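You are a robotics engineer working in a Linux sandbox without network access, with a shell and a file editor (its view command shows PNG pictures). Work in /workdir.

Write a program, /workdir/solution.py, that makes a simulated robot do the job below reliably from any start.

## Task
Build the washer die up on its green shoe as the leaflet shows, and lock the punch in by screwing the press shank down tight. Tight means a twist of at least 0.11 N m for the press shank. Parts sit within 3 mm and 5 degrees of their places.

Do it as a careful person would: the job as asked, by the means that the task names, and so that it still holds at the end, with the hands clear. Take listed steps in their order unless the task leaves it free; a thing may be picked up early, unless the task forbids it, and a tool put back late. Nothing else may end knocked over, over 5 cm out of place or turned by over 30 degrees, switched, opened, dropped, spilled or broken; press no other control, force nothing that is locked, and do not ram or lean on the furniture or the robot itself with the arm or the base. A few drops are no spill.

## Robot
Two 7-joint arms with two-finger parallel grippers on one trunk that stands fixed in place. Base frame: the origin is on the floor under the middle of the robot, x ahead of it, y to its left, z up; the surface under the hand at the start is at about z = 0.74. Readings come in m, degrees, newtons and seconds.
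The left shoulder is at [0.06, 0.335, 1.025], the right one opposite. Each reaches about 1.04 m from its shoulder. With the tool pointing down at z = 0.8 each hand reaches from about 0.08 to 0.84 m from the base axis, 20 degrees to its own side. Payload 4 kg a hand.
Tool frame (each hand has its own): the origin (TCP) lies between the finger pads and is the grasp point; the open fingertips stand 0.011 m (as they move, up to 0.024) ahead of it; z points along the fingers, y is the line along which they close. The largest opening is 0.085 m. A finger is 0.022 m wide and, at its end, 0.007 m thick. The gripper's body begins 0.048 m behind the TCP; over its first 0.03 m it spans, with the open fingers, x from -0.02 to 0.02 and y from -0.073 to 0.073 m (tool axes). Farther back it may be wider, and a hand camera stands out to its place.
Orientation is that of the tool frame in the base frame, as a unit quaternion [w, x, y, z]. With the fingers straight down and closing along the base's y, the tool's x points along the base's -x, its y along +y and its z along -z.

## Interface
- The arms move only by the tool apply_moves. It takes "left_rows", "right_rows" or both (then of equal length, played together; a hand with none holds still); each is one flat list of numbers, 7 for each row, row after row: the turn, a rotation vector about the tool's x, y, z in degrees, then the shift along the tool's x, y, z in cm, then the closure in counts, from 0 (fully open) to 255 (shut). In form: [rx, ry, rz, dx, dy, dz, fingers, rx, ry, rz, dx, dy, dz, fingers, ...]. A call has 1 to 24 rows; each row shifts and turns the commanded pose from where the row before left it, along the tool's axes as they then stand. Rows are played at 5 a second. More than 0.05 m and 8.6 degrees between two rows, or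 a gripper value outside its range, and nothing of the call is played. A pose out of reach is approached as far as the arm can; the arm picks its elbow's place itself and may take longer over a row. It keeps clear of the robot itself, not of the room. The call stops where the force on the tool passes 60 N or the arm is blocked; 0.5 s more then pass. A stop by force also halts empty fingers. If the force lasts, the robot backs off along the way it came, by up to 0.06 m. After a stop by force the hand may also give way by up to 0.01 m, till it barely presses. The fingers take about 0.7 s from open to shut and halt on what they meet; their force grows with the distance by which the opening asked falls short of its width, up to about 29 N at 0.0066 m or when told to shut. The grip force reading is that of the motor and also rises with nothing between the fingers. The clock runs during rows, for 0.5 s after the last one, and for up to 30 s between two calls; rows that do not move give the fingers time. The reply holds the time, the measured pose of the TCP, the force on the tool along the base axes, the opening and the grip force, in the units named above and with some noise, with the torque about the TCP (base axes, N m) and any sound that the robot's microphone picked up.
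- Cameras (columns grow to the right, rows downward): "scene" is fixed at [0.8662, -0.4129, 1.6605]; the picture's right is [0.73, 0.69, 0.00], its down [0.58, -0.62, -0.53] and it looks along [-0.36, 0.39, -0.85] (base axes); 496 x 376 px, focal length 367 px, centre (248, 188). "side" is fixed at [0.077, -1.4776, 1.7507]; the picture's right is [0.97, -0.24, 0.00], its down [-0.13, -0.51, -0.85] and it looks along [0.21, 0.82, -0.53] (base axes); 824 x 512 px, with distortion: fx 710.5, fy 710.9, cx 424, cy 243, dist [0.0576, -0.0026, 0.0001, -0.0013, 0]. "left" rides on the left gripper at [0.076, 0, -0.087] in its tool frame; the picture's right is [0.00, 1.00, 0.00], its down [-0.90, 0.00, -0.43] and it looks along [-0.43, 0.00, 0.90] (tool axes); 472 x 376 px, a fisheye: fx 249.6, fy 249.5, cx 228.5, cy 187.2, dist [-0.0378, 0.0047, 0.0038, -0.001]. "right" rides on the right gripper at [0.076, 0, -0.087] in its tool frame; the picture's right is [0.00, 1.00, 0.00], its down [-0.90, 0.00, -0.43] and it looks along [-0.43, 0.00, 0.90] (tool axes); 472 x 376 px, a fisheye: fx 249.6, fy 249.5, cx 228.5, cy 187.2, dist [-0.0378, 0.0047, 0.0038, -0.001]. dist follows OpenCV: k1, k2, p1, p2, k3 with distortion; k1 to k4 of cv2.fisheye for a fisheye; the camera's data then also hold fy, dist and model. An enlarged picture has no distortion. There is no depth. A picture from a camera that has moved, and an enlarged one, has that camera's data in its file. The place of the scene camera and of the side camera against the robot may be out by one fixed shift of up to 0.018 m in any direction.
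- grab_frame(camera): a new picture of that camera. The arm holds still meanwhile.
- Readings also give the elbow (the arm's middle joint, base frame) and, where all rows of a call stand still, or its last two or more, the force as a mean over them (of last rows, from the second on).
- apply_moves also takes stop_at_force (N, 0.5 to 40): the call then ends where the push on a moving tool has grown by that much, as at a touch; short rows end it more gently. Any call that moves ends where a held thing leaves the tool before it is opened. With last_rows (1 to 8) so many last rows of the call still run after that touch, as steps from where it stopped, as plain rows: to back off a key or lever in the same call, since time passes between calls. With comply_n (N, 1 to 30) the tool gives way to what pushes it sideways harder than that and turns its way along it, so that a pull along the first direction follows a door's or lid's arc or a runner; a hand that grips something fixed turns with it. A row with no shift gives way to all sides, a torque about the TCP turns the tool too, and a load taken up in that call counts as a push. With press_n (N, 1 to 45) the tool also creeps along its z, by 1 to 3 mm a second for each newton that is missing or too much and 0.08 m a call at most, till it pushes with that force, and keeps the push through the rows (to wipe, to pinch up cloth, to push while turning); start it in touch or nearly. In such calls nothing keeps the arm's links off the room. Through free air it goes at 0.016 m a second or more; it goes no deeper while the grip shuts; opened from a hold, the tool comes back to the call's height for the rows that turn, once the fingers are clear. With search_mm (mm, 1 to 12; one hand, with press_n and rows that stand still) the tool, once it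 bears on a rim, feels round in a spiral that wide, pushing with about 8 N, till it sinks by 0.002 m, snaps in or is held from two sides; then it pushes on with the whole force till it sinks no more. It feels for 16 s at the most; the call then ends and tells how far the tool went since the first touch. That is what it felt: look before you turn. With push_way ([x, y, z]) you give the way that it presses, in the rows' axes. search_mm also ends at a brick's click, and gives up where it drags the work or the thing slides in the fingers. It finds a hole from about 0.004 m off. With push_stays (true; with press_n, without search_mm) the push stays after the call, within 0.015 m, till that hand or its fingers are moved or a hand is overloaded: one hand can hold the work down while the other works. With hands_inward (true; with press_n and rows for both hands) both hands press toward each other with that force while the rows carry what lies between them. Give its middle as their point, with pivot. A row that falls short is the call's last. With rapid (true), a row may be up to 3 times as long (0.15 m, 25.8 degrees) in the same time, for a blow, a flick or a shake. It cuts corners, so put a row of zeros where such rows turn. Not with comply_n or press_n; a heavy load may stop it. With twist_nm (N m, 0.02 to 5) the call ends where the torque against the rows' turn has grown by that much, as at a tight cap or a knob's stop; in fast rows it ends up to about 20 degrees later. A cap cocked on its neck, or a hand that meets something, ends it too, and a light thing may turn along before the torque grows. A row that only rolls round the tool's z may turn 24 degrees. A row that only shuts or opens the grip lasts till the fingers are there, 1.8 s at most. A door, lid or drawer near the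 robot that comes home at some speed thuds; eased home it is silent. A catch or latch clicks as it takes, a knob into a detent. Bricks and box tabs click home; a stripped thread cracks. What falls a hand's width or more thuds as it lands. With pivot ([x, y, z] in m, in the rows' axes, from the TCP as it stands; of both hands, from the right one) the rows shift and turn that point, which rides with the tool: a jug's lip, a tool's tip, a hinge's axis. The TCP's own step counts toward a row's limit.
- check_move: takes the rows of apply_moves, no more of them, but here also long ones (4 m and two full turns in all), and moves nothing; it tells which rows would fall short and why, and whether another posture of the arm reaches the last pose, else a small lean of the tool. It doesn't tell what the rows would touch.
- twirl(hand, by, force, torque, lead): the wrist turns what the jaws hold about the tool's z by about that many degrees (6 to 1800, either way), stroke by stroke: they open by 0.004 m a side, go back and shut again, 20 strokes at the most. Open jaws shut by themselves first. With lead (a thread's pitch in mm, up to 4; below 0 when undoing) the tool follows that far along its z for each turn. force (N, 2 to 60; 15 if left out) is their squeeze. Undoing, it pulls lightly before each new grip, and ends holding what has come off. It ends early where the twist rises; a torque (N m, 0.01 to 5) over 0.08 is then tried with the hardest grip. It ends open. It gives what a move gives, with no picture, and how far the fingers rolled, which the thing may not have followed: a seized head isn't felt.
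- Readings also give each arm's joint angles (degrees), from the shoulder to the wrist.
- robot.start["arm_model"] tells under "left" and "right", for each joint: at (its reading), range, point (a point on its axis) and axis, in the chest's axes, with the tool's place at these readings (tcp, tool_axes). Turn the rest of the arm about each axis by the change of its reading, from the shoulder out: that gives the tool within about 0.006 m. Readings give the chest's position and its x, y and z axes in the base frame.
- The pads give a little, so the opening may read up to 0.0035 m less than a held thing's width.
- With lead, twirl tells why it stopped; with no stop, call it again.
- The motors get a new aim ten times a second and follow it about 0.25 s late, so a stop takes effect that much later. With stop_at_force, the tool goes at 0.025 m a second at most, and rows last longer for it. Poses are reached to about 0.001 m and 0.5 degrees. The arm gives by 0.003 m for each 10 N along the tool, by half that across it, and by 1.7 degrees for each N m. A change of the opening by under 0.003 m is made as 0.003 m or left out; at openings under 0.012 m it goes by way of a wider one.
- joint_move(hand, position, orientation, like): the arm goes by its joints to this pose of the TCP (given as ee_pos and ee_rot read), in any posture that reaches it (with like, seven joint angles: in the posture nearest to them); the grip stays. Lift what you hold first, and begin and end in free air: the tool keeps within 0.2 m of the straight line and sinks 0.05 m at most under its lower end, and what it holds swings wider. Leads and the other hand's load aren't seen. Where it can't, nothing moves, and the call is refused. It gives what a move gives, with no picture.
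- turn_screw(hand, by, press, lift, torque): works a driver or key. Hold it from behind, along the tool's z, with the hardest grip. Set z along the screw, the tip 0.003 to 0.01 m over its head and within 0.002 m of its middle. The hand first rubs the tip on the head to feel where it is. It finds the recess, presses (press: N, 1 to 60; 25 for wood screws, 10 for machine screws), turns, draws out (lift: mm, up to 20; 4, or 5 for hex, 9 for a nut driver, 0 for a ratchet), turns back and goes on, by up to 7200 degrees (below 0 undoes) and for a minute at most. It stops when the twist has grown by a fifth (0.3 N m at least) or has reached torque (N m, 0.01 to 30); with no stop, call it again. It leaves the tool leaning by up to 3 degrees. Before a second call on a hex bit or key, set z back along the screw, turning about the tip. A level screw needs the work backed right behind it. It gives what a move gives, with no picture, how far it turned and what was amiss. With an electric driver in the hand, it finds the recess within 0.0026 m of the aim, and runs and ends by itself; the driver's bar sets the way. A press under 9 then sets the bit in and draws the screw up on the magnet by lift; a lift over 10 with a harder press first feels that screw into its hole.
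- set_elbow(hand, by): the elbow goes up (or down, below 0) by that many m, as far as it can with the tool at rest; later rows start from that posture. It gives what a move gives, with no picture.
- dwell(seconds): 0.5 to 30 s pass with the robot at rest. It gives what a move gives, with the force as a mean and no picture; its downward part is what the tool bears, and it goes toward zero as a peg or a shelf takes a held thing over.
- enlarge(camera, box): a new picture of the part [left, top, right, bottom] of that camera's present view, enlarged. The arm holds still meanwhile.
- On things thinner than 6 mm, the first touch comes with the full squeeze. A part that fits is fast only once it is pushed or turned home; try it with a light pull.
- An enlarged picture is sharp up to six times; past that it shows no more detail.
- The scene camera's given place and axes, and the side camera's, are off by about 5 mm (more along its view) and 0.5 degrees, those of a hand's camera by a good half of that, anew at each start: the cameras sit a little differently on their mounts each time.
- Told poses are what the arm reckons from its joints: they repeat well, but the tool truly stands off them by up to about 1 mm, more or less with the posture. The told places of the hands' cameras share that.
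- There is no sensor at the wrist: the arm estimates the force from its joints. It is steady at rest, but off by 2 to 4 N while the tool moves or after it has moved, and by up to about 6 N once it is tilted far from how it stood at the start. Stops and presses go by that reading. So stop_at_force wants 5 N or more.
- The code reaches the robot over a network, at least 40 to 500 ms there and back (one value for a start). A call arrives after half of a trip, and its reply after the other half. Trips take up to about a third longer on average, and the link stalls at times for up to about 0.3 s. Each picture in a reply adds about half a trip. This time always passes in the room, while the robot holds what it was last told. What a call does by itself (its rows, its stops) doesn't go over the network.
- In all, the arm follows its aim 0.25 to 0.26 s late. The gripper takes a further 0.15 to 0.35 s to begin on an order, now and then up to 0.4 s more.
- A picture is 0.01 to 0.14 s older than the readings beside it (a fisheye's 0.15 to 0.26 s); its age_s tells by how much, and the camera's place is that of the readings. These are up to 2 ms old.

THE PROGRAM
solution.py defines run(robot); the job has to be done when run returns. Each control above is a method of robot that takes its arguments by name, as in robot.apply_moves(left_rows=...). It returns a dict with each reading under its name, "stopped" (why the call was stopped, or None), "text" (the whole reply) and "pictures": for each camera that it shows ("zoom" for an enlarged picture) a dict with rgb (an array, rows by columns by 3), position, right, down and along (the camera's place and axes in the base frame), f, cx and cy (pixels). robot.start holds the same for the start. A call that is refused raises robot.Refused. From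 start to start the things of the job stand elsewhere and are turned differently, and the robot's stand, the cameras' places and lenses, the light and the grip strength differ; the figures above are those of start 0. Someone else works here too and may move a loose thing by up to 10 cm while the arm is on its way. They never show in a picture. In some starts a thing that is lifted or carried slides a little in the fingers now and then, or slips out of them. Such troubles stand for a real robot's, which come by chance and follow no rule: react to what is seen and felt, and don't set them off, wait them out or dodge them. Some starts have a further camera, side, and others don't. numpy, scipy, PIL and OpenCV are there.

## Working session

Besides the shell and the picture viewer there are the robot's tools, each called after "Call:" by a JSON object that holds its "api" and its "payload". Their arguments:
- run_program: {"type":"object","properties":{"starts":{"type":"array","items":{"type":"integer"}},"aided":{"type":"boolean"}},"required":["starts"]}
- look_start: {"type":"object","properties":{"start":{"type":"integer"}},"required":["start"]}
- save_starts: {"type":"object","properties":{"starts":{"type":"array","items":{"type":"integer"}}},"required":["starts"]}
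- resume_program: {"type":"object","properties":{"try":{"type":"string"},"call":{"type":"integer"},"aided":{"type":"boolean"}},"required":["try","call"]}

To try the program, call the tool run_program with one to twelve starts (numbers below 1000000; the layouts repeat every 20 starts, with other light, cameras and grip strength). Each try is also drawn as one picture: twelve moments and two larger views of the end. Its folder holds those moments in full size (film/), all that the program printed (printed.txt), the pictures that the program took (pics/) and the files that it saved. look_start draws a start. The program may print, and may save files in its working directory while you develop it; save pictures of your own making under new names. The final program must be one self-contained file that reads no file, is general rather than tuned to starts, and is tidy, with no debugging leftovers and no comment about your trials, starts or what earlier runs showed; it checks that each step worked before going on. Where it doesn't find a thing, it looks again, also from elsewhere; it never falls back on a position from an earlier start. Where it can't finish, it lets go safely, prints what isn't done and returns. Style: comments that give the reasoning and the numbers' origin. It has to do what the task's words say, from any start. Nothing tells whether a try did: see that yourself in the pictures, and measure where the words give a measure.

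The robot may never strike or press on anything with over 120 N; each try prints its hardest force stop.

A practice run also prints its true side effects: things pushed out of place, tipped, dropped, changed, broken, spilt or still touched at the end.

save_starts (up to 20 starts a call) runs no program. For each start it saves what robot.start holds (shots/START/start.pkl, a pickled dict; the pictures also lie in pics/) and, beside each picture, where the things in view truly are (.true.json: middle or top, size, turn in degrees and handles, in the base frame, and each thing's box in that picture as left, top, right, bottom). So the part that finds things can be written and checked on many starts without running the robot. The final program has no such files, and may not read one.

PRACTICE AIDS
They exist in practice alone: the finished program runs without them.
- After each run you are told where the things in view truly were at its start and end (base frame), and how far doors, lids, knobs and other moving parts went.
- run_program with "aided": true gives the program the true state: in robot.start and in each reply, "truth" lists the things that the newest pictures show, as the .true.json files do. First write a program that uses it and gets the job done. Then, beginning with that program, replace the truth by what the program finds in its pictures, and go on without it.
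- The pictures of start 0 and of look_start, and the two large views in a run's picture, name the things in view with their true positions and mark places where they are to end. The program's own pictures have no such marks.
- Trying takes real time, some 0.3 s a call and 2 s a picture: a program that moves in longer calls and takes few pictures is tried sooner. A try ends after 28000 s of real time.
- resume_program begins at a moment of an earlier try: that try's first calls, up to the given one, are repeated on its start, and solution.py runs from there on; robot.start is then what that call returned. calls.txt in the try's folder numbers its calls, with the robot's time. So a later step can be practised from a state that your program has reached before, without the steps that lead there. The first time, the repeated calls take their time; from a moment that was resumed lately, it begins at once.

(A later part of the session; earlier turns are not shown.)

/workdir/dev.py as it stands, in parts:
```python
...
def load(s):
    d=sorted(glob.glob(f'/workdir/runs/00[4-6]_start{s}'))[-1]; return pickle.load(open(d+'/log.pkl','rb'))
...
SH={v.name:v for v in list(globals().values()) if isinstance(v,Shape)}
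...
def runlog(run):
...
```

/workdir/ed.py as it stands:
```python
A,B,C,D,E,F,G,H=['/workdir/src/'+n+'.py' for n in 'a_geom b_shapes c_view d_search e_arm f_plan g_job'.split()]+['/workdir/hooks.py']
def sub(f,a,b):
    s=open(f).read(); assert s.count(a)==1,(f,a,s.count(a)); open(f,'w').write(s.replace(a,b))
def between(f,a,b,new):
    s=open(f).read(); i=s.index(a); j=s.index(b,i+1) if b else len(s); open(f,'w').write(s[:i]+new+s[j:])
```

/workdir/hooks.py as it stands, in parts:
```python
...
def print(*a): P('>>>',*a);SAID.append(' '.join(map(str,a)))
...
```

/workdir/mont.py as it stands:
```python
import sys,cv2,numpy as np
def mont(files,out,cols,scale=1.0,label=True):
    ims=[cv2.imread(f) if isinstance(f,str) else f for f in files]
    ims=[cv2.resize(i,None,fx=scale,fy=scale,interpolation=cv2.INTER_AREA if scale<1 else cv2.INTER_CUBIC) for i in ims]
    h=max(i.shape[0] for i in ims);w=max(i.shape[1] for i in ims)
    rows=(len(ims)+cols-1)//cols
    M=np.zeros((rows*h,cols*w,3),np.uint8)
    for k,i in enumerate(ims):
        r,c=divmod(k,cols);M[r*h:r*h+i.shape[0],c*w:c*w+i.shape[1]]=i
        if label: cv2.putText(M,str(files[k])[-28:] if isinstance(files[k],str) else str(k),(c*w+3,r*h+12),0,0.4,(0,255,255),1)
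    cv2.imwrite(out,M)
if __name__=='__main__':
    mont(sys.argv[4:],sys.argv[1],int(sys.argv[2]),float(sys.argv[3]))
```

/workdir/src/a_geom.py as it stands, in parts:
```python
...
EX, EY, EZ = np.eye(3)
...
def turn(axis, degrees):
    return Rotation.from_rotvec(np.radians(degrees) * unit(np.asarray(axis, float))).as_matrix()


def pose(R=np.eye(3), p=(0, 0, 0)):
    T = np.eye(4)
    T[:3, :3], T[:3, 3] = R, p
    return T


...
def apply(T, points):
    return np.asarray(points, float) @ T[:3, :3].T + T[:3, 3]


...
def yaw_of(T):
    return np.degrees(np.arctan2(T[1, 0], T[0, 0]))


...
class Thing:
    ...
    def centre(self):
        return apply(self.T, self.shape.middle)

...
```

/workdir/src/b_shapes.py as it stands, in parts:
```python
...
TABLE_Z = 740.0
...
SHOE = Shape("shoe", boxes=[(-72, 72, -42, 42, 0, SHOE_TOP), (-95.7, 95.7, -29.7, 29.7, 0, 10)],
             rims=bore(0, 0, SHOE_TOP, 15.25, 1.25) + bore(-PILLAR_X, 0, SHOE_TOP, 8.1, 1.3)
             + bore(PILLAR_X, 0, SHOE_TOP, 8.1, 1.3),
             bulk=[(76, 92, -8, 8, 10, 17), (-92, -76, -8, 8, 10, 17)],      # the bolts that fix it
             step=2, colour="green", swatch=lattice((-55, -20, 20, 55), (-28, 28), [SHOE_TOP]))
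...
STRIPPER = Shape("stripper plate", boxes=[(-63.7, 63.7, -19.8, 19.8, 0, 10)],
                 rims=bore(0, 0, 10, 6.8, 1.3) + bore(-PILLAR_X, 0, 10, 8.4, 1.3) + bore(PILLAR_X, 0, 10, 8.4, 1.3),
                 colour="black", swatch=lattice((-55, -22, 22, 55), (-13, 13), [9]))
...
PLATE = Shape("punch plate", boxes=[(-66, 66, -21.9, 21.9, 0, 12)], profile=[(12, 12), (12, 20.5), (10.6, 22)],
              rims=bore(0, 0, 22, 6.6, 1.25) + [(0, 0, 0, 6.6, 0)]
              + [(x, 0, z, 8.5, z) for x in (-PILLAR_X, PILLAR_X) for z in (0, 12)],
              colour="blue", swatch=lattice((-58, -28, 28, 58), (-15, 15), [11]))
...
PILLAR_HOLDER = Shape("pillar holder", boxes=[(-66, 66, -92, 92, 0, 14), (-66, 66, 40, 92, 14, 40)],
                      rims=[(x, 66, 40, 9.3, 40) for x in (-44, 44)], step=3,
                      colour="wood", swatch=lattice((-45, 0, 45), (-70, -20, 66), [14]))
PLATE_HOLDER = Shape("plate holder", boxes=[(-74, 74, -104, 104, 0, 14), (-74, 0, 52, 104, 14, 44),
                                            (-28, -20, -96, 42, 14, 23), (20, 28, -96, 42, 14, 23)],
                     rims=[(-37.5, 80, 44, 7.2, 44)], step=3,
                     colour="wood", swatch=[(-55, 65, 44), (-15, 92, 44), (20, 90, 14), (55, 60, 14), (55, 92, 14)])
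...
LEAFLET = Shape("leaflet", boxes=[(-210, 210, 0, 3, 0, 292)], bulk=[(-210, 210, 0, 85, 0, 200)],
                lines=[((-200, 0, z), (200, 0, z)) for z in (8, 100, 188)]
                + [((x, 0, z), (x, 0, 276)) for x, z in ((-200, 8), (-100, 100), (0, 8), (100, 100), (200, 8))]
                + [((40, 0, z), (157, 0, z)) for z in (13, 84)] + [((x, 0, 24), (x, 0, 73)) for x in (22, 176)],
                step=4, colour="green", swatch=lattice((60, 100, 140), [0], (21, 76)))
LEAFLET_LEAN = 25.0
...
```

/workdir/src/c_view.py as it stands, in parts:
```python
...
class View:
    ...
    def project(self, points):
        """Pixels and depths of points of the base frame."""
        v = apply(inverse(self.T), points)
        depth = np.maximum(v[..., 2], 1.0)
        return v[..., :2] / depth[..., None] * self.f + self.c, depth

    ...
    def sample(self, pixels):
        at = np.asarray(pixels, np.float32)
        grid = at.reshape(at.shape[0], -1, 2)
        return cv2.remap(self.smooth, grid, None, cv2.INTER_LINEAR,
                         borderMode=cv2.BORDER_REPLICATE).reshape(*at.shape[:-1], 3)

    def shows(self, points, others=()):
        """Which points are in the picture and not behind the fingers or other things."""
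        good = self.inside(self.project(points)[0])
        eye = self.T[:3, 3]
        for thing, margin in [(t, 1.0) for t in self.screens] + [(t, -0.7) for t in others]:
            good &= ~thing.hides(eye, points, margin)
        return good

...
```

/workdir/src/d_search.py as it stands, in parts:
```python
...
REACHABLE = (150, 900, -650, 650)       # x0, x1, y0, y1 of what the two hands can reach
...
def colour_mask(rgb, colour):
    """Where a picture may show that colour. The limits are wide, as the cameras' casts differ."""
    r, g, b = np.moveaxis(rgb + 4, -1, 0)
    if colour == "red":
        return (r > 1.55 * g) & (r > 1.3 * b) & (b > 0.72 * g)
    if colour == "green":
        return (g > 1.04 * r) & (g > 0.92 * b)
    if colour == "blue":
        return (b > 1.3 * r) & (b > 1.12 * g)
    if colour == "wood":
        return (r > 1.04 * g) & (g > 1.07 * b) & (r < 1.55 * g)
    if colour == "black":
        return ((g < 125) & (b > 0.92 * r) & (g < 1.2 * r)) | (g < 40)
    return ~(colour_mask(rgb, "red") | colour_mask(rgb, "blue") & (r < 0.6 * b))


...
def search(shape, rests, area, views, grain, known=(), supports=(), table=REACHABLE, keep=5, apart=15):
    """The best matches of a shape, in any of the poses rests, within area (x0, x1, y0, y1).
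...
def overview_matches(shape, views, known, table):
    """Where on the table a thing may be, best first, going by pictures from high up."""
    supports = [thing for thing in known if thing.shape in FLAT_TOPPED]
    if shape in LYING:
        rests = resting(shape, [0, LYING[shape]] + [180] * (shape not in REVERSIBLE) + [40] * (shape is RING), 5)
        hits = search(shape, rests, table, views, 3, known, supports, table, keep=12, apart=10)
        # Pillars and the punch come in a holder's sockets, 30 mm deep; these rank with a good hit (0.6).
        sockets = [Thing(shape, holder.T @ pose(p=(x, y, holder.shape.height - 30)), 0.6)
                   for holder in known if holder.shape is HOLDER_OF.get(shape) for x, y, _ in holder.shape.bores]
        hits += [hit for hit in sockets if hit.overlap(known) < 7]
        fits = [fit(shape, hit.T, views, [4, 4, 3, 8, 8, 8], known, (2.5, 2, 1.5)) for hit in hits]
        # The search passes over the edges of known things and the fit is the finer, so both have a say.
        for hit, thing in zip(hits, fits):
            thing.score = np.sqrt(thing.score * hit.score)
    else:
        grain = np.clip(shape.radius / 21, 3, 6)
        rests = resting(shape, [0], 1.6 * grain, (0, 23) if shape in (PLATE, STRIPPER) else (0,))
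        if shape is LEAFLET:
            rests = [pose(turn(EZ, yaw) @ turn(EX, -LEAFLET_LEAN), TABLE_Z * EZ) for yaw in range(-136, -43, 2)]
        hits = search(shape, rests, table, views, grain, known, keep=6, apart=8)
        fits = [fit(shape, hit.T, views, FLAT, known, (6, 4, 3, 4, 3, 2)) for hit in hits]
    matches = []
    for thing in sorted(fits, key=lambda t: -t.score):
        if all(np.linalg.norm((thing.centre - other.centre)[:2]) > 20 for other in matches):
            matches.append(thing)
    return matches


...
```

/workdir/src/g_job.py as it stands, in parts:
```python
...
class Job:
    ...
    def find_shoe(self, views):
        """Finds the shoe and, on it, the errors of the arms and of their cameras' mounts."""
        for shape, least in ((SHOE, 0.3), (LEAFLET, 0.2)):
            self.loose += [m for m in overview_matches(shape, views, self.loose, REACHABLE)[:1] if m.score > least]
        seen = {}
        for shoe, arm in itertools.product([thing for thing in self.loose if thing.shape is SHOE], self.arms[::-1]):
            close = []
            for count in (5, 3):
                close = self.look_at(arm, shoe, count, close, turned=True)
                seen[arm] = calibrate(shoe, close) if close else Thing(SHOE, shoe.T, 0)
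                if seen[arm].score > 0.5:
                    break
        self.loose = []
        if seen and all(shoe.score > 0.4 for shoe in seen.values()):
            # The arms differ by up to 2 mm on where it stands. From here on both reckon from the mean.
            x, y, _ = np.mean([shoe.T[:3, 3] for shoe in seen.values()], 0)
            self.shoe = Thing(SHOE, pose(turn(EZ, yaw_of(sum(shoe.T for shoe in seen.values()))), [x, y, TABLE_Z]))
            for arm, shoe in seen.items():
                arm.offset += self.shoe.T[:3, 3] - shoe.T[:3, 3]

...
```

View /workdir/runs/029_start57/film.png

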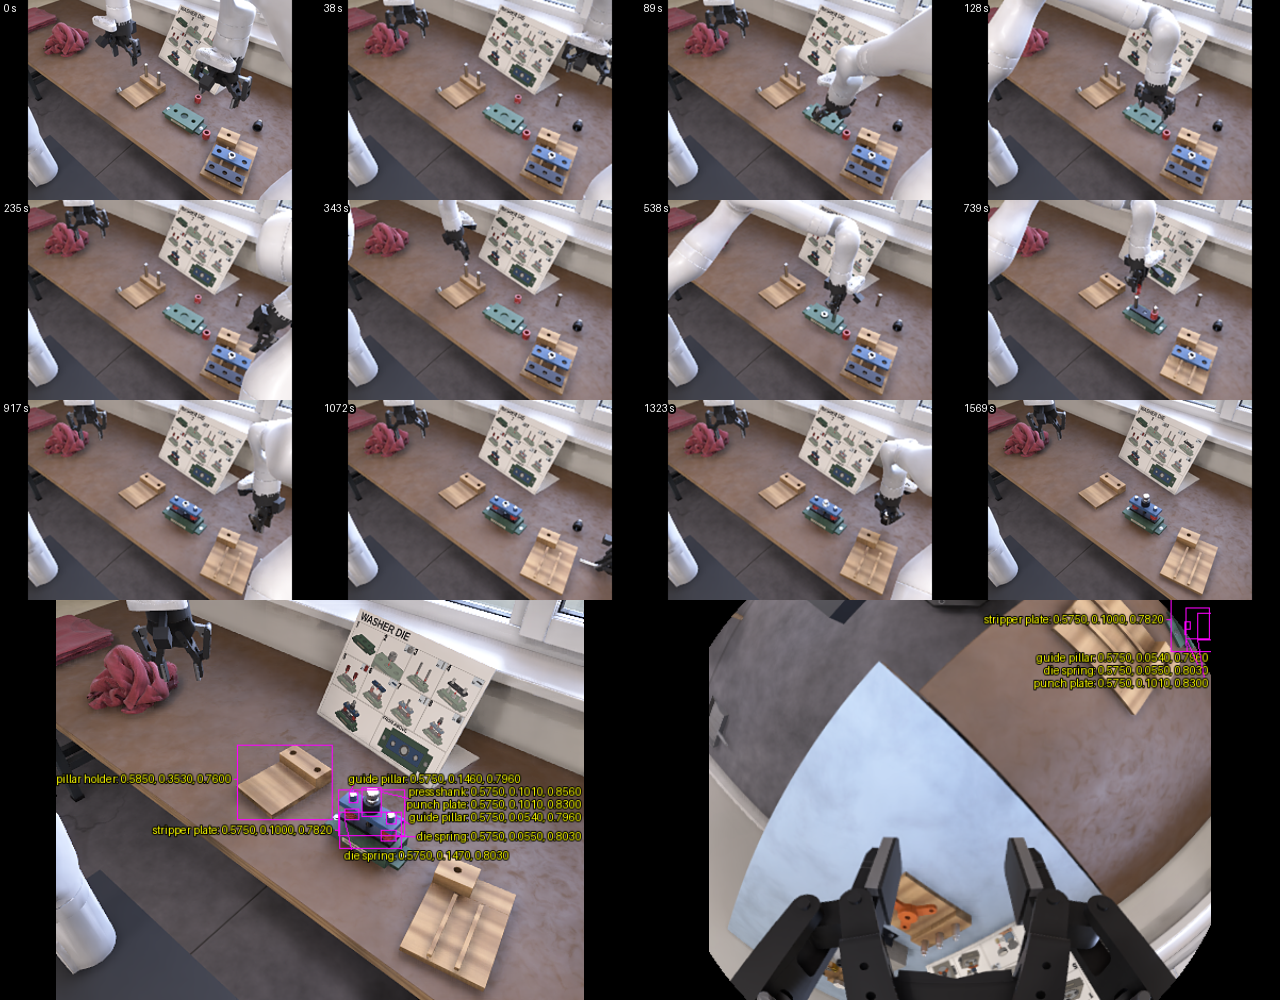

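```bash
cd /workdir && tail -32 dev.py && cat > t24.py <<'E'
from dev import *
L=runlog('029_start57')
S=[l for l in L if l['tag']=='survey']
ims=[]
for l in S:
    V=l['views']
    for v in V[4:]:
        m=colour_mask(cv2.GaussianBlur(v.rgb.astype(np.float32),(0,0),1.5),'wood')
        ims+= [v.rgb[...,::-1].copy(), np.dstack([m*255]*3).astype(np.uint8)]
cv2.imwrite('v/m.png',cv2.resize(np.vstack([np.hstack(ims[i:i+4]) for i in range(0,16,4)]),(1200,1200),interpolation=cv2.INTER_AREA))
E
python3 t24.py
```

```text
    P=o+xs[None,:,None]*np.array(ex)+ys[:,None,None]*np.array(ey)
    u=v.project(P)[0].astype(np.float32)
    im=cv2.remap(v.rgb[...,::-1].copy(),u,None,cv2.INTER_CUBIC); ov=im.copy()
    for k in range(-40,41):
        x=int(round((k*grid+w/2)*ppm));y=int(round((k*grid+h/2)*ppm))
        cv2.line(ov,(x,0),(x,9999),(255,255,0),1);cv2.line(ov,(0,y),(9999,y),(255,255,0),1)
        cv2.putText(im,str(k*grid),(x+2,10),0,.35,(0,255,255));cv2.putText(im,str(k*grid),(0,y-2),0,.35,(0,255,255))
    return cv2.addWeighted(im,.8,ov,.2,0)
def data(s):
    L=load(s);C=pickle.load(open('/workdir/cal.pkl','rb'))[s]
    for l in L[:-1]: l['v']=View(l['pic'],C[l['h']][0].copy())
    return L,C
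def truth(L,name): return [t for t in L[-1]['T'] if t['name']==name]
SH={v.name:v for v in list(globals().values()) if isinstance(v,Shape)}
def world(s):
    L=load(s);M,K=pickle.load(open(f'/workdir/v/w{s}.pkl','rb'))
    for l in L[:-1]: l['v']=mkview(l,M)
    return L,[Thing(SH[n],T) for n,T in K]

def mkview(l,M): return View(l['pic'],M[l['h']],np.zeros(3),[Thing(fingers(round(l['gap']*1000)),pose(l['pose'][1],l['pose'][0]*1000))])
def runlog(run):
    d=sorted(glob.glob(f'/workdir/runs/{run}*'))[0]; L=pickle.load(open(d+'/log.pkl','rb'))
    th=lambda ts:[Thing(SH[n],T,s) for n,T,s in ts]
    for l in L:
        V=[]
        for v in l['views']:
            w=View.__new__(View); w.rgb=cv2.imdecode(v['rgb'],1); w.told=v['told'];w.f=v['f'];w.c=v['c'];w.mount=v['mount'];w.offset=np.zeros(3);w.screens=[Thing(fingers(g),T) for g,T in v['screens']]
            w.smooth=cv2.GaussianBlur(w.rgb.astype(np.float32),(0,0),1.0); V.append(w)
        l['views']=V
        for k in ('guesses','known','r','held'):
            if k in l: l[k]=th(l[k])
    return L
```

View /workdir/v/m.png

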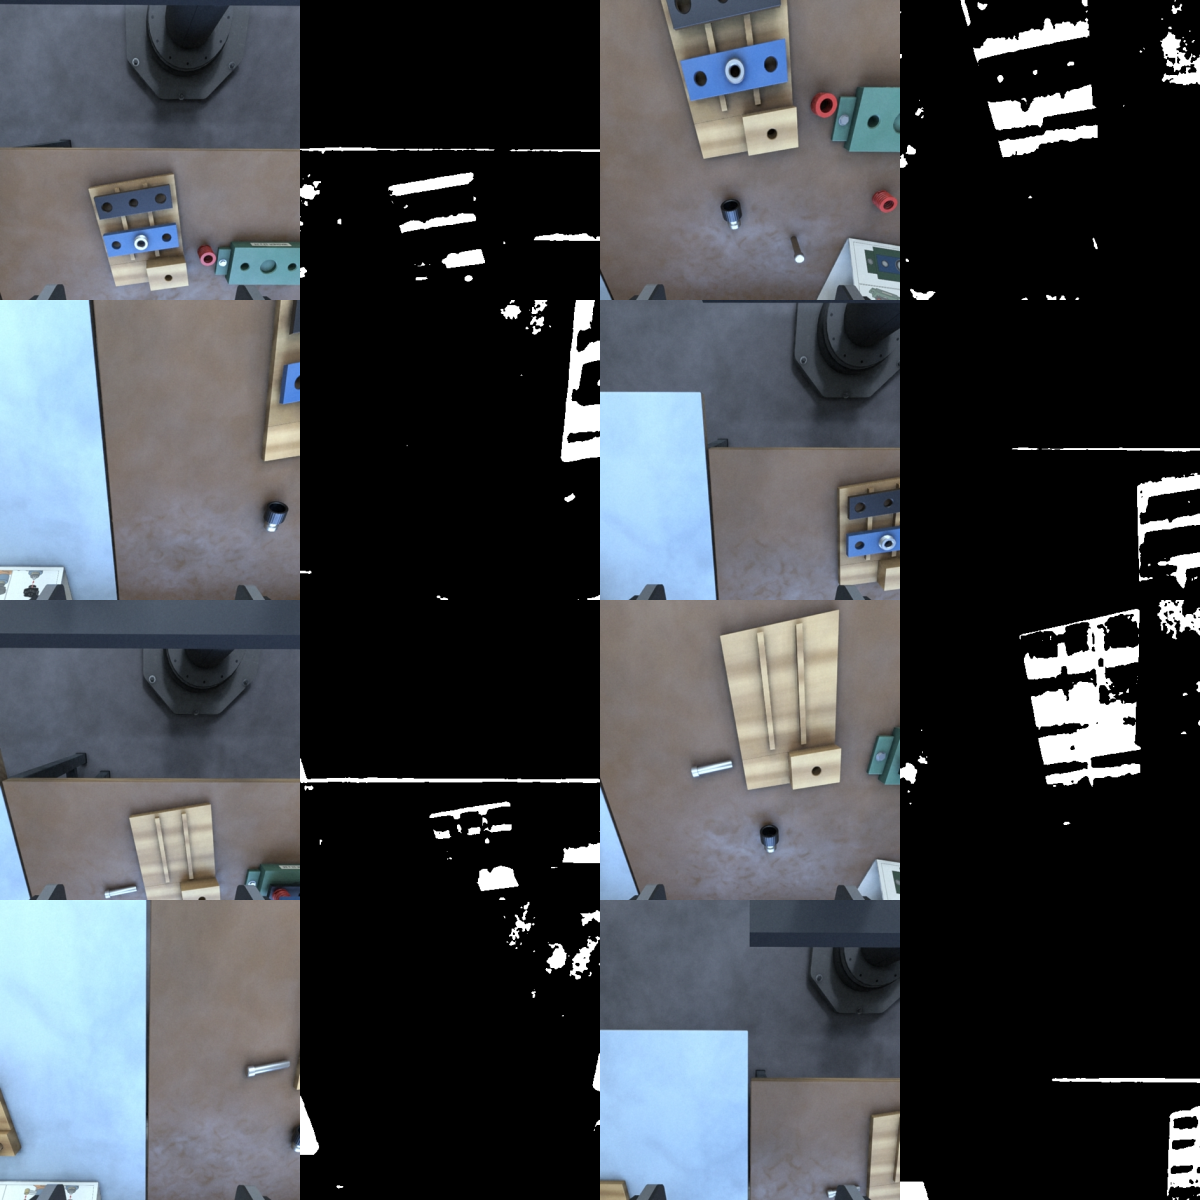

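```bash
cd /workdir && cat > t25.py <<'E'
from dev import *
import os
out=[]
for d in sorted(glob.glob('runs/02[13469]_*')):
    if not os.path.exists(d+'/log.pkl'): continue
    L=runlog(d[5:])
    S=[l for l in L if l['tag']=='survey'][0]
    hov=[l for l in L if l['tag']=='hover']
    if not hov: continue
    K=hov[0]['known']+hov[0]['r']
    for l in [l for l in L if l['tag']=='calib']:
        pass
    cal=[l for l in L if l['tag']=='calib']
    for ci,V in enumerate((S['views'][:4],S['views'][4:])):
        for t in K:
            P=apply(t.T,t.shape.swatch); C=[]
            for v in V:
                ok=v.shows(P,[k for k in K if k is not t])
                C+=list(v.sample(v.project(P)[0])[ok])
            if len(C)>=4: out.append((d[5:],ci,t.shape.name,np.array(C)))
pickle.dump(out,open('v/colours.pkl','wb'))
E
OMP_NUM_THREADS=1 python3 t25.py; cat > t26.py <<'E'
from dev import *
out=pickle.load(open('v/colours.pkl','rb'))
for n in SH:
    rows=[o for o in out if o[2]==n]
    if not rows: continue
    sh=np.array([colour_mask(o[3],SH[n].colour).mean() for o in rows])
    med=np.array([np.median(o[3]+4,0) for o in rows])
    rg,gb=med[:,0]/med[:,1],med[:,1]/med[:,2]
    print(f'{n:16s}{len(rows):4d} share',np.sort(sh)[:6],'r/g',np.percentile(rg,[0,5,50,95,100]),'g/b',np.percentile(gb,[0,5,50,95,100]),'g',np.percentile(med[:,1],[0,50,100]).round())
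    for k in np.argsort(sh)[:2]: print('      ',rows[k][:2],med[k].round())
E
python3 t26.py
```

```text
shoe              68 share [0.8 1.  1.  1.  1.  1. ] r/g [0.67 0.72 0.77 0.82 0.83] g/b [0.92 0.98 1.03 1.11 1.15] g [111. 156. 228.]
       ('029_start57', 1) [110. 166. 177.]
       ('021_start12', 0) [143. 183. 185.]
die ring          48 share [1. 1. 1. 1. 1. 1.] r/g [0.92 0.93 1.   1.17 1.22] g/b [0.89 0.91 0.96 1.09 1.13] g [ 41. 142. 229.]
       ('021_start12', 0) [204. 213. 233.]
       ('021_start12', 1) [139. 132. 135.]
guide pillar      44 share [1. 1. 1. 1. 1. 1.] r/g [0.91 0.95 1.02 1.19 1.24] g/b [0.89 0.89 0.98 1.23 1.29] g [ 92. 148. 200.]
       ('021_start12', 0) [161. 151. 149.]
       ('021_start13', 0) [163. 157. 160.]
stripper plate    34 share [0.47 0.79 0.8  0.85 0.9  0.94] r/g [0.83 0.93 0.96 1.01 1.01] g/b [0.79 0.82 0.85 0.91 0.93] g [ 51.  64. 105.]
       ('029_start57', 1) [ 70.  84. 107.]
       ('021_start16', 1) [102. 105. 116.]
die spring       112 share [0.62 0.62 0.69 0.69 0.71 0.75] r/g [1.53 1.87 2.42 2.75 3.26] g/b [0.94 0.97 1.06 1.19 1.26] g [ 36.  58. 115.]
       ('029_start58', 1) [85. 39. 36.]
       ('029_start48', 0) [117.  77.  73.]
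punch plate       37 share [1. 1. 1. 1. 1. 1.] r/g [0.65 0.7  0.73 0.76 0.8 ] g/b [0.64 0.66 0.69 0.74 0.78] g [ 94. 128. 180.]
       ('021_start12', 1) [110. 151. 221.]
       ('021_start13', 1) [ 75. 106. 156.]
piercing punch    47 share [1. 1. 1. 1. 1. 1.] r/g [0.93 0.94 1.   1.07 1.22] g/b [0.87 0.91 0.96 1.07 1.17] g [ 86. 162. 254.]
       ('021_start12', 0) [114. 115. 121.]
       ('021_start12', 1) [203. 210. 230.]
press shank       37 share [0.63 0.68 0.68 0.69 0.75 0.75] r/g [0.92 0.96 1.01 1.1  1.15] g/b [0.84 0.85 0.94 0.99 1.02] g [28. 51. 72.]
       ('029_start56', 1) [56. 48. 50.]
       ('029_start63', 1) [65. 60. 59.]
pillar holder     38 share [0.9  0.92 0.94 0.96 1.   1.  ] r/g [1.1  1.12 1.21 1.29 1.32] g/b [1.14 1.17 1.22 1.38 1.42] g [125. 165. 196.]
       ('029_start55', 0) [237. 196. 152.]
       ('029_start61', 0) [166. 149. 127.]
plate holder      33 share [0.76 0.8  0.82 0.85 0.94 0.94] r/g [1.07 1.12 1.17 1.22 1.23] g/b [1.12 1.15 1.24 1.32 1.36] g [133. 173. 231.]
       ('021_start16', 1) [258. 230. 180.]
       ('023_start41', 1) [259. 231. 178.]
leaflet           49 share [1. 1. 1. 1. 1. 1.] r/g [0.76 0.78 0.81 0.85 0.87] g/b [1.05 1.09 1.19 1.31 1.32] g [42. 61. 89.]
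       ('021_start12', 0) [55. 69. 63.]
       ('021_start13', 0) [50. 64. 56.]
```

```bash
cd /workdir && ls runs/029_start57/pics | head -5; cat > t27.py <<'E'
from dev import *
out=pickle.load(open('v/colours.pkl','rb'))
import os
rows=[];ims=[]
for run,ci,n,C in out:
    if n!='shoe': continue
    f=f'runs/{run}/pics/000_{("left","right")[ci]}.png'
    if not os.path.exists(f): continue
    im=cv2.imread(f)[...,::-1].astype(float)
    reg=np.vstack([im[335:372,120:160].reshape(-1,3),im[335:372,300:340].reshape(-1,3)])
    g=np.median(reg,0)+4
    m=np.median(C+4,0)
    rows.append([g[0]/g[1],g[1]/g[2],m[0]/m[1],m[1]/m[2],g[1]])
    if 'start57' in run or 'start12' in run: print(run,ci,g,m);ims.append(im[...,::-1].astype(np.uint8))
R=np.array(rows);print(len(R),np.corrcoef(R.T).round(2),R.mean(0),R.std(0),(R[:,2]/R[:,0]).std(),(R[:,3]/R[:,1]).std())
if ims: cv2.imwrite('v/m.png',np.hstack(ims[:4]))
E
python3 t27.py
```

```text
000_left.json
000_left.png
000_right.json
000_right.png
000_scene.json
021_start12 0 [131. 136. 137.] [143.33 183.29 185.17]
021_start12 1 [50. 49. 53.] [139.92 182.61 180.83]
029_start57 0 [78. 75. 77.] [129.34 164.59 165.38]
029_start57 1 [49. 56. 62.] [110.33 165.61 176.82]
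68 [[ 1.    0.48  0.69  0.48 -0.25]
 [ 0.48  1.    0.5   0.64  0.14]
 [ 0.69  0.5   1.    0.41  0.01]
 [ 0.48  0.64  0.41  1.   -0.17]
 [-0.25  0.14  0.01 -0.17  1.  ]] [ 1.03  0.99  0.77  1.04 52.92] [ 0.04  0.04  0.03  0.04 23.79] 0.022779051135192855 0.03831663939158956
```

```bash
cd /workdir && cat > t28.py <<'E'
from dev import *
import os
out=pickle.load(open('v/colours.pkl','rb'));G={}
for run in sorted({o[0] for o in out}):
    L=runlog(run);cal=[l for l in L if l['tag']=='calib']
    for ci,l in ((1,cal[0]),(0,cal[-1])):
        t=l['r'][0];P=apply(t.T,SHOE.swatch)
        C=np.vstack([v.sample(v.project(P)[0])[v.shows(P)] for v in l['views']]);m=np.median(C,0)
        G[run,ci]=m/m[1]
pickle.dump(G,open('v/gains.pkl','wb'))
A=np.array(list(G.values()));print(np.median(A,0),A.min(0),A.max(0),A.std(0))
nom=np.median(A,0)
for n in SH:
    rows=[o for o in out if o[2]==n]
    if not rows: continue
    cs=[o[3]*nom/G[o[:2]] for o in rows]
    sh=np.array([colour_mask(c,SH[n].colour).mean() for c in cs])
    med=np.array([np.median(c+4,0) for c in cs])
    rg,gb=med[:,0]/med[:,1],med[:,1]/med[:,2]
    print(f'{n:16s}{len(rows):4d} share',np.sort(sh)[:6],'r/g',np.percentile(rg,[0,5,50,95,100]),'g/b',np.percentile(gb,[0,5,50,95,100]),'g',np.percentile(med[:,1],[0,50,100]).round())
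E
OMP_NUM_THREADS=1 python3 t28.py
```

```text
[0.75 1.   0.94] [0.65 1.   0.83] [0.8  1.   1.05] [0.03 0.   0.04]
shoe              68 share [1. 1. 1. 1. 1. 1.] r/g [0.74 0.74 0.77 0.81 0.87] g/b [0.97 0.99 1.03 1.06 1.07] g [111. 156. 228.]
die ring          48 share [1. 1. 1. 1. 1. 1.] r/g [0.93 0.94 1.01 1.18 1.23] g/b [0.86 0.9  0.96 1.05 1.16] g [ 41. 142. 229.]
guide pillar      44 share [1. 1. 1. 1. 1. 1.] r/g [0.94 0.94 1.03 1.16 1.22] g/b [0.86 0.91 0.98 1.1  1.25] g [ 92. 148. 200.]
stripper plate    34 share [0.79 0.8  0.85 0.88 0.88 0.9 ] r/g [0.89 0.92 0.98 1.03 1.05] g/b [0.76 0.81 0.86 0.89 0.92] g [ 51.  64. 105.]
die spring       112 share [0.62 0.62 0.69 0.69 0.71 0.75] r/g [1.52 1.91 2.4  2.76 3.13] g/b [0.92 0.98 1.06 1.13 1.16] g [ 36.  58. 115.]
punch plate       37 share [1. 1. 1. 1. 1. 1.] r/g [0.69 0.71 0.74 0.77 0.8 ] g/b [0.64 0.65 0.69 0.71 0.75] g [ 94. 128. 180.]
piercing punch    47 share [1. 1. 1. 1. 1. 1.] r/g [0.89 0.96 1.01 1.12 1.24] g/b [0.84 0.89 0.96 1.06 1.14] g [ 86. 162. 254.]
press shank       37 share [0.68 0.7  0.75 0.75 0.75 0.79] r/g [0.93 0.94 1.01 1.14 1.15] g/b [0.85 0.86 0.91 0.99 1.05] g [28. 51. 72.]
pillar holder     38 share [0.86 0.93 0.94 0.95 0.95 0.96] r/g [1.14 1.15 1.2  1.28 1.29] g/b [1.1  1.14 1.24 1.29 1.32] g [125. 165. 196.]
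plate holder      33 share [0.2  0.59 0.73 0.76 0.94 1.  ] r/g [1.   1.09 1.19 1.24 1.25] g/b [1.12 1.14 1.23 1.27 1.29] g [133. 173. 231.]
leaflet           49 share [0.83 1.   1.   1.   1.   1.  ] r/g [0.76 0.78 0.81 0.85 0.89] g/b [1.03 1.11 1.18 1.29 1.35] g [42. 61. 89.]
```

```bash
cd /workdir && python3 - <<'E'
from ed import *
sub(D,'return (g > 1.04 * r) & (g > 0.92 * b)','return (g > 1.04 * r) & (g > 0.85 * b)')
sub(D,'return (r > 1.04 * g) & (g > 1.07 * b) & (r < 1.55 * g)','return (r > 0.95 * g) & (r > 1.06 * b) & (g > b) & (r < 1.55 * g)')
sub(D,'return ((g < 125) & (b > 0.92 * r) & (g < 1.2 * r)) | (g < 40)','return ((g < 135) & (b > 0.88 * r) & (g < 1.3 * r) & (b < 1.7 * r)) | (g < 40)')
sub(D,'return (b > 1.3 * r) & (b > 1.12 * g)','return (b > 1.4 * r) & (b > 1.15 * g)')
E
python3 t26.py | grep -v "^    "; cat > t29.py <<'E'
from dev import *
import os
runs=[d[5:] for d in sorted(glob.glob('runs/02[169]_*')) if os.path.exists(d+'/log.pkl')][int(sys.argv[1])::2]
for run in runs:
    L=runlog(run);S=[l for l in L if l['tag']=='survey'][0];cal=[l for l in L if l['tag']=='calib']
    V=S['views'];t0=time.process_time()
    m=overview_matches(SHOE,V,[],REACHABLE);o=f"{run} shoe {m[0].score:.2f} {np.linalg.norm(m[0].centre-cal[0]['r'][0].centre):.0f}"
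    for v in V[:4]: v.mount=cal[-1]['views'][0].mount
    for v in V[4:]: v.mount=cal[0]['views'][0].mount
    K=[cal[0]['r'][0]];old=[l for l in L if l['tag']=='hover'][0];old=old['known']+old['r']
    for sh in (LEAFLET,PLATE,STRIPPER,PLATE_HOLDER,PILLAR_HOLDER):
        m=overview_matches(sh,V,K,REACHABLE);K+=m[:1];w=[t for t in old if t.shape is sh]
        o+=f" | {sh.name[:7]} {m[0].score:.2f} {np.linalg.norm(m[0].centre-w[0].centre) if w else m[0].centre.round()}"[:45] if m else ' | none'
    print(o,round(time.process_time()-t0),flush=True)
E
sed -i 's/np.linalg.norm(m\[0\].centre-w\[0\].centre) if w/round(np.linalg.norm(m[0].centre-w[0].centre)) if w/' t29.py
(OMP_NUM_THREADS=1 python3 t29.py 0 > v/t29_0.txt 2>&1 &  OMP_NUM_THREADS=1 python3 t29.py 1 > v/t29_1.txt 2>&1; wait); cat v/t29_?.txt
```

```text
shoe              68 share [1. 1. 1. 1. 1. 1.] r/g [0.67 0.72 0.77 0.82 0.83] g/b [0.92 0.98 1.03 1.11 1.15] g [111. 156. 228.]
die ring          48 share [1. 1. 1. 1. 1. 1.] r/g [0.92 0.93 1.   1.17 1.22] g/b [0.89 0.91 0.96 1.09 1.13] g [ 41. 142. 229.]
guide pillar      44 share [1. 1. 1. 1. 1. 1.] r/g [0.91 0.95 1.02 1.19 1.24] g/b [0.89 0.89 0.98 1.23 1.29] g [ 92. 148. 200.]
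stripper plate    34 share [0.8  0.89 0.93 1.   1.   1.  ] r/g [0.83 0.93 0.96 1.01 1.01] g/b [0.79 0.82 0.85 0.91 0.93] g [ 51.  64. 105.]
die spring       112 share [0.62 0.62 0.69 0.69 0.71 0.75] r/g [1.53 1.87 2.42 2.75 3.26] g/b [0.94 0.97 1.06 1.19 1.26] g [ 36.  58. 115.]
punch plate       37 share [0.96 0.97 1.   1.   1.   1.  ] r/g [0.65 0.7  0.73 0.76 0.8 ] g/b [0.64 0.66 0.69 0.74 0.78] g [ 94. 128. 180.]
piercing punch    47 share [1. 1. 1. 1. 1. 1.] r/g [0.93 0.94 1.   1.07 1.22] g/b [0.87 0.91 0.96 1.07 1.17] g [ 86. 162. 254.]
press shank       37 share [0.7  0.71 0.75 0.75 0.79 0.79] r/g [0.92 0.96 1.01 1.1  1.15] g/b [0.84 0.85 0.94 0.99 1.02] g [28. 51. 72.]
pillar holder     38 share [0.94 0.96 1.   1.   1.   1.  ] r/g [1.1  1.12 1.21 1.29 1.32] g/b [1.14 1.17 1.22 1.38 1.42] g [125. 165. 196.]
plate holder      33 share [1. 1. 1. 1. 1. 1.] r/g [1.07 1.12 1.17 1.22 1.23] g/b [1.12 1.15 1.24 1.32 1.36] g [133. 173. 231.]
leaflet           49 share [1. 1. 1. 1. 1. 1.] r/g [0.76 0.78 0.81 0.85 0.87] g/b [1.05 1.09 1.19 1.31 1.32] g [42. 61. 89.]
021_start12 shoe 0.46 7 | leaflet 0.57 1 | punch p 0.66 1 | strippe 0.57 1 | plate h 0.59 1 | pillar  0.56 2 39
021_start14 shoe 0.47 5 | leaflet 0.56 0 | punch p 0.73 1 | strippe 0.67 1 | plate h 0.62 1 | pillar  0.57 1 35
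021_start16 shoe 0.50 4 | leaflet 0.64 1 | punch p 0.72 1 | strippe 0.72 1 | plate h 0.70 1 | pillar  0.59 1 42
021_start18 shoe 0.47 7 | leaflet 0.55 1 | punch p 0.65 0 | strippe 0.60 0 | plate h 0.66 0 | pillar  0.61 1 38
026_start46 shoe 0.63 2 | leaflet 0.61 1 | punch p 0.73 1 | strippe 0.66 1 | plate h 0.62 1 | pillar  0.61 1 38
026_start48 shoe 0.38 8 | leaflet 0.53 1 | punch p 0.70 1 | strippe 0.57 2 | plate h 0.61 1 | pillar  0.57 2 40
026_start50 shoe 0.36 5 | leaflet 0.51 1 | punch p 0.54 4 | strippe 0.50 4 | plate h 0.51 1 | pillar  0.57 1 43
029_start46 shoe 0.57 2 | leaflet 0.62 1 | punch p 0.72 1 | strippe 0.66 1 | plate h 0.62 1 | pillar  0.62 1 40
029_start54 shoe 0.47 4 | leaflet 0.53 1 | punch p 0.70 1 | strippe 0.62 1 | plate h 0.59 1 | pillar  0.57 1 40
029_start56 shoe 0.48 2 | leaflet 0.59 1 | punch p 0.66 1 | strippe 0.70 1 | plate h 0.66 1 | pillar  0.54 1 39
029_start58 shoe 0.41 8 | leaflet 0.49 1 | punch p 0.66 2 | strippe 0.60 2 | plate h 0.63 0 | pillar  0.59 1 39
029_start60 shoe 0.59 2 | leaflet 0.56 1 | punch p 0.68 1 | strippe 0.59 1 | plate h 0.68 0 | pillar  0.60 0 41
029_start62 shoe 0.53 7 | leaflet 0.62 0 | punch p 0.70 1 | strippe 0.63 2 | plate h 0.66 1 | pillar  0.54 0 36
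021_start13 shoe 0.44 5 | leaflet 0.47 7 | punch p 0.64 1 | strippe 0.57 1 | plate h 0.58 1 | pillar  0.56 1 41
021_start15 shoe 0.45 2 | leaflet 0.62 0 | punch p 0.66 1 | strippe 0.57 1 | plate h 0.65 1 | pillar  0.59 1 39
021_start17 shoe 0.56 5 | leaflet 0.61 1 | punch p 0.66 1 | strippe 0.61 1 | plate h 0.55 0 | pillar  0.60 1 44
021_start19 shoe 0.50 6 | leaflet 0.62 1 | punch p 0.72 0 | strippe 0.64 0 | plate h 0.66 0 | pillar  0.59 1 38
026_start47 shoe 0.54 4 | leaflet 0.47 1 | punch p 0.67 1 | strippe 0.56 1 | plate h 0.61 1 | pillar  0.57 1 41
026_start49 shoe 0.55 6 | leaflet 0.47 1 | punch p 0.73 1 | strippe 0.67 1 | plate h 0.65 1 | pillar  0.58 1 37
026_start51 shoe 0.34 4 | leaflet 0.46 2 | punch p 0.70 1 | strippe 0.59 1 | plate h 0.59 1 | pillar  0.62 1 38
029_start48 shoe 0.38 7 | leaflet 0.55 3 | punch p 0.68 1 | strippe 0.57 1 | plate h 0.58 1 | pillar  0.52 3 40
029_start55 shoe 0.54 6 | leaflet 0.61 2 | punch p 0.65 1 | strippe 0.62 1 | plate h 0.66 1 | pillar  0.55 2 43
029_start57 shoe 0.59 5 | leaflet 0.64 0 | punch p 0.68 1 | strippe 0.67 1 | plate h 0.62 [ 518. -145.  762.] | pillar  0.62 1 38
029_start59 shoe 0.48 1 | leaflet 0.61 0 | punch p 0.70 1 | strippe 0.62 1 | plate h 0.64 0 | pillar  0.56 0 40
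029_start61 shoe 0.44 3 | leaflet 0.20 [ 426. -414.  872.] | punch p 0.69 1 | strippe 0.65 1 | plate h 0.63 1 | pillar  0.60 1 35
029_start63 shoe 0.38 3 | leaflet 0.44 5 | punch p 0.68 1 | strippe 0.59 1 | plate h 0.62 1 | pillar  0.53 3 40
```

```bash
cd /workdir && grep -H "overview leaflet" runs/02[13469]_*/log.txt | awk -F'overview leaflet:' '{print $1 $2}' | sed 's/runs.//; s/.log.txt//' | cut -c1-110 | awk '{print}' | grep -E "start(1|21|41|61)\b|start(1|21|41|61):| 0\.[0-3][0-9] [0-9]s" | head -20; cat > t24.py <<'E'
from dev import *
L=runlog('029_start61')
V=[l for l in L if l['tag']=='survey'][0]['views']
ims=[v.rgb[...,::-1].copy() for v in V]
cv2.imwrite('v/m.png',cv2.resize(np.vstack([np.hstack(ims[i:i+4]) for i in range(0,8,4)]),(1400,700),interpolation=cv2.INTER_AREA))
E
python3 t24.py; grep -h -A12 leaflet shots/1/pics/*.true.json | tr -d ' \n' | cut -c1-400
```

```text
023_start41:[  36.1]   [609. 165. 873.] 0.12 [604. 139. 871.] 0.10 2s
023_start41:[  99.7]   [604. 141. 872.] 0.12 [603. 174. 873.] 0.12 2s
023_start41:[ 377.2]   [909. 274. 872.] 0.58 3s
029_start57:[  50.1]   [899. 276. 872.] 0.57 [891. 250. 873.] 0.28 2s
029_start57:[ 140.9]   [894. 274. 873.] 0.64 [887. 252. 874.] 0.31 2s
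029_start61:[  47.6]   [607. 168. 874.] 0.09 [584. 149. 872.] 0.08 [607. 132. 874.] 0.07 2s
029_start61:[ 116.9]   [605. 140. 871.] 0.11 [602. 171. 872.] 0.09 2s
```

View /workdir/v/m.png

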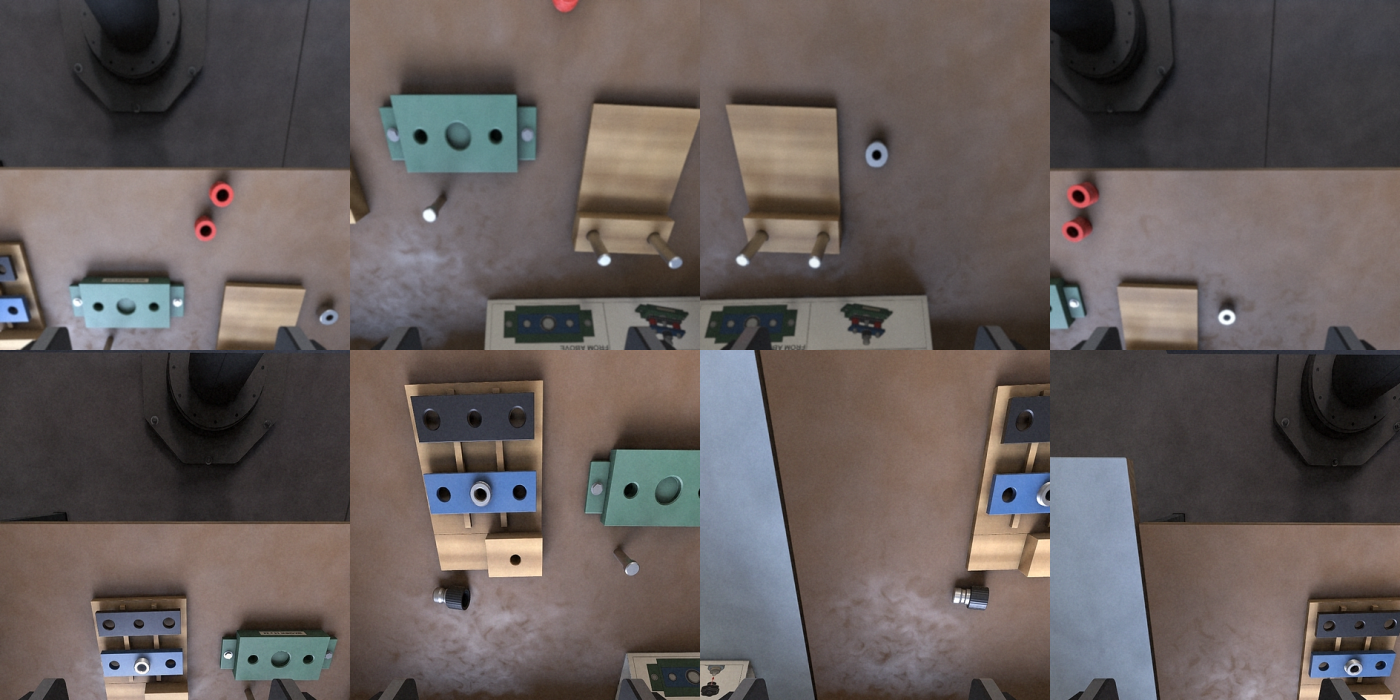

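```bash
cd /workdir && python3 - <<'E'
from ed import *
sub(D,'''        if shape is LEAFLET:
            rests = [pose(turn(EZ, yaw) @ turn(EX, -LEAFLET_LEAN), TABLE_Z * EZ) for yaw in range(-136, -43, 2)]
        hits = search(shape, rests, table, views, grain, known, keep=6, apart=8)
''','''        if shape is LEAFLET:        # it faces the robot and leans back, so its middle may be out of reach
            rests = [pose(turn(EZ, yaw) @ turn(EX, -LEAFLET_LEAN), TABLE_Z * EZ) for yaw in range(-136, -43, 2)]
            table = np.add(REACHABLE, (0, 100, 0, 0))
        hits = search(shape, rests, table, views, grain, known, keep=6, apart=8)
''')
sub(G,'''        for shape, least in ((SHOE, 0.3), (LEAFLET, 0.2)):
            self.loose += [m for m in overview_matches(shape, views, self.loose, REACHABLE)[:1] if m.score > least]
''','''        for shape in (SHOE, LEAFLET):       # the cameras' errors still blur these matches, so the bar is low
            self.loose += [m for m in overview_matches(shape, views, self.loose, REACHABLE)[:1] if m.score > 0.2]
''')
E
cat > t30.py <<'E'
from dev import *
import os
runs=[d[5:] for d in sorted(glob.glob('runs/02[1369]_*')) if os.path.exists(d+'/log.pkl')][int(sys.argv[1])::2]
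for run in runs:
    L=runlog(run);S=[l for l in L if l['tag']=='survey'][0];cal=[l for l in L if l['tag']=='calib']
    V=S['views'];t0=time.process_time()
    K=[cal[0]['r'][0]]
    m=overview_matches(LEAFLET,V,K,REACHABLE);o=f'{run} {m[0].score:.2f} {m[0].centre.round()}'
    for v in V[:4]: v.mount=cal[-1]['views'][0].mount
    for v in V[4:]: v.mount=cal[0]['views'][0].mount
    m=overview_matches(LEAFLET,V,K,REACHABLE);print(o,f'{m[0].score:.2f} {m[0].centre.round()} {yaw_of(m[0].T):.0f}',[round(x.score,2) for x in m[1:2]],round(time.process_time()-t0),flush=True)
E
(OMP_NUM_THREADS=1 python3 t30.py 0 > v/t29_0.txt 2>&1 &  OMP_NUM_THREADS=1 python3 t30.py 1 > v/t29_1.txt 2>&1; wait); cat v/t29_?.txt | sort; grep -h -A14 '"washer die leaflet"' shots/*/pics/000_s*.true.json | tr -d ' \n' | grep -o '"centre":\[[^]]*\]' | uniq | head -30 | tr '\n' ' '
```

```text
021_start12 0.54 [799. 288. 874.] 0.57 [796. 288. 871.] -92 [] 6
021_start13 0.46 [728. 125. 870.] 0.47 [724. 124. 874.] -89 [] 5
021_start14 0.45 [770.  51. 869.] 0.56 [766.  45. 872.] -97 [] 4
021_start15 0.55 [827. 175. 869.] 0.62 [828. 169. 873.] -73 [] 4
021_start16 0.56 [846. 116. 873.] 0.64 [843. 116. 872.] -83 [] 5
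021_start17 0.57 [894. 274. 871.] 0.61 [894. 274. 872.] -100 [] 6
021_start18 0.49 [730. 280. 872.] 0.55 [729. 281. 875.] -101 [] 5
021_start19 0.56 [828. 243. 867.] 0.62 [828. 239. 872.] -96 [np.float64(0.44)] 5
023_start40 0.44 [807. 115. 872.] 0.47 [808. 118. 873.] -85 [] 4
023_start41 0.12 [604. 143. 873.] 0.16 [948. 272. 872.] -108 [np.float64(0.14)] 6
023_start42 0.46 [861.  24. 872.] 0.57 [863.  23. 872.] -92 [] 4
023_start43 0.42 [683. 153. 875.] 0.41 [687. 156. 871.] -89 [] 5
023_start44 0.55 [832. 175. 869.] 0.60 [832. 174. 872.] -91 [] 5
023_start45 0.48 [730. 279. 875.] 0.49 [733. 279. 873.] -95 [] 5
026_start46 0.60 [862. 284. 872.] 0.61 [860. 284. 872.] -91 [] 7
026_start47 0.46 [723. 317. 870.] 0.47 [719. 317. 875.] -104 [] 6
026_start48 0.53 [729. 349. 872.] 0.53 [734. 348. 875.] -84 [] 6
026_start49 0.40 [742. 146. 870.] 0.47 [743. 140. 872.] -94 [] 4
026_start50 0.45 [741. 296. 874.] 0.51 [742. 294. 873.] -89 [] 6
026_start51 0.45 [720. 173. 875.] 0.46 [720. 172. 875.] -76 [np.float64(0.35)] 5
029_start46 0.59 [861. 284. 872.] 0.62 [859. 284. 873.] -91 [np.float64(0.27)] 6
029_start48 0.51 [732. 349. 871.] 0.55 [736. 348. 876.] -84 [] 7
029_start54 0.39 [765.  41. 872.] 0.53 [767.  45. 872.] -96 [] 4
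029_start55 0.53 [830. 170. 874.] 0.61 [830. 169. 871.] -73 [] 4
029_start56 0.56 [847. 117. 872.] 0.59 [843. 116. 872.] -83 [] 5
029_start57 0.57 [899. 276. 872.] 0.64 [894. 274. 872.] -100 [np.float64(0.5)] 7
029_start58 0.48 [729. 281. 872.] 0.49 [728. 280. 873.] -100 [] 6
029_start59 0.56 [830. 238. 872.] 0.61 [831. 239. 873.] -96 [] 5
029_start60 0.53 [807. 121. 872.] 0.56 [810. 118. 872.] -85 [] 4
029_start61 0.12 [ 428. -414.  872.] 0.20 [ 426. -414.  872.] -90 [np.float64(0.11)] 6
029_start62 0.52 [865.  20. 873.] 0.62 [863.  24. 871.] -92 [] 4
029_start63 0.40 [688. 157. 874.] 0.44 [688. 154. 870.] -88 [] 6
"centre":[0.514,0.285,0.801] "centre":[0.607,0.137,0.756] "centre":[0.492,0.2,0.801] "centre":[0.346,-0.048,0.756] "centre":[0.295,0.128,0.75] "centre":[0.368,-0.32,0.768] "centre":[0.432,-0.286,0.774] "centre":[0.578,-0.045,0.774] "centre":[0.419,-0.115,0.758] "centre":[0.439,0.259,0.76] "centre":[0.775,0.296,0.873] "centre":[0.432,-0.286,0.762] "centre":[0.514,0.285,0.801] "centre":[0.607,0.137,0.756] "centre":[0.492,0.2,0.801] "centre":[0.346,-0.048,0.756] "centre":[0.295,0.128,0.75] "centre":[0.368,-0.32,0.768] "centre":[0.432,-0.286,0.774] "centre":[0.578,-0.045,0.774] "centre":[0.419,-0.115,0.758] "centre":[0.439,0.259,0.76] "centre":[0.775,0.296,0.873] "centre":[0.432,-0.286,0.762] "centre":[0.515,0.395,0.801] "centre":[0.476,0.315,0.77] "centre":[0.551,0.315,0.801] "centre":[0.485,0.047,0.756] "centre":[0.261,0.133,0.75] "centre":[0.295,-0.141,0.768] 
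```

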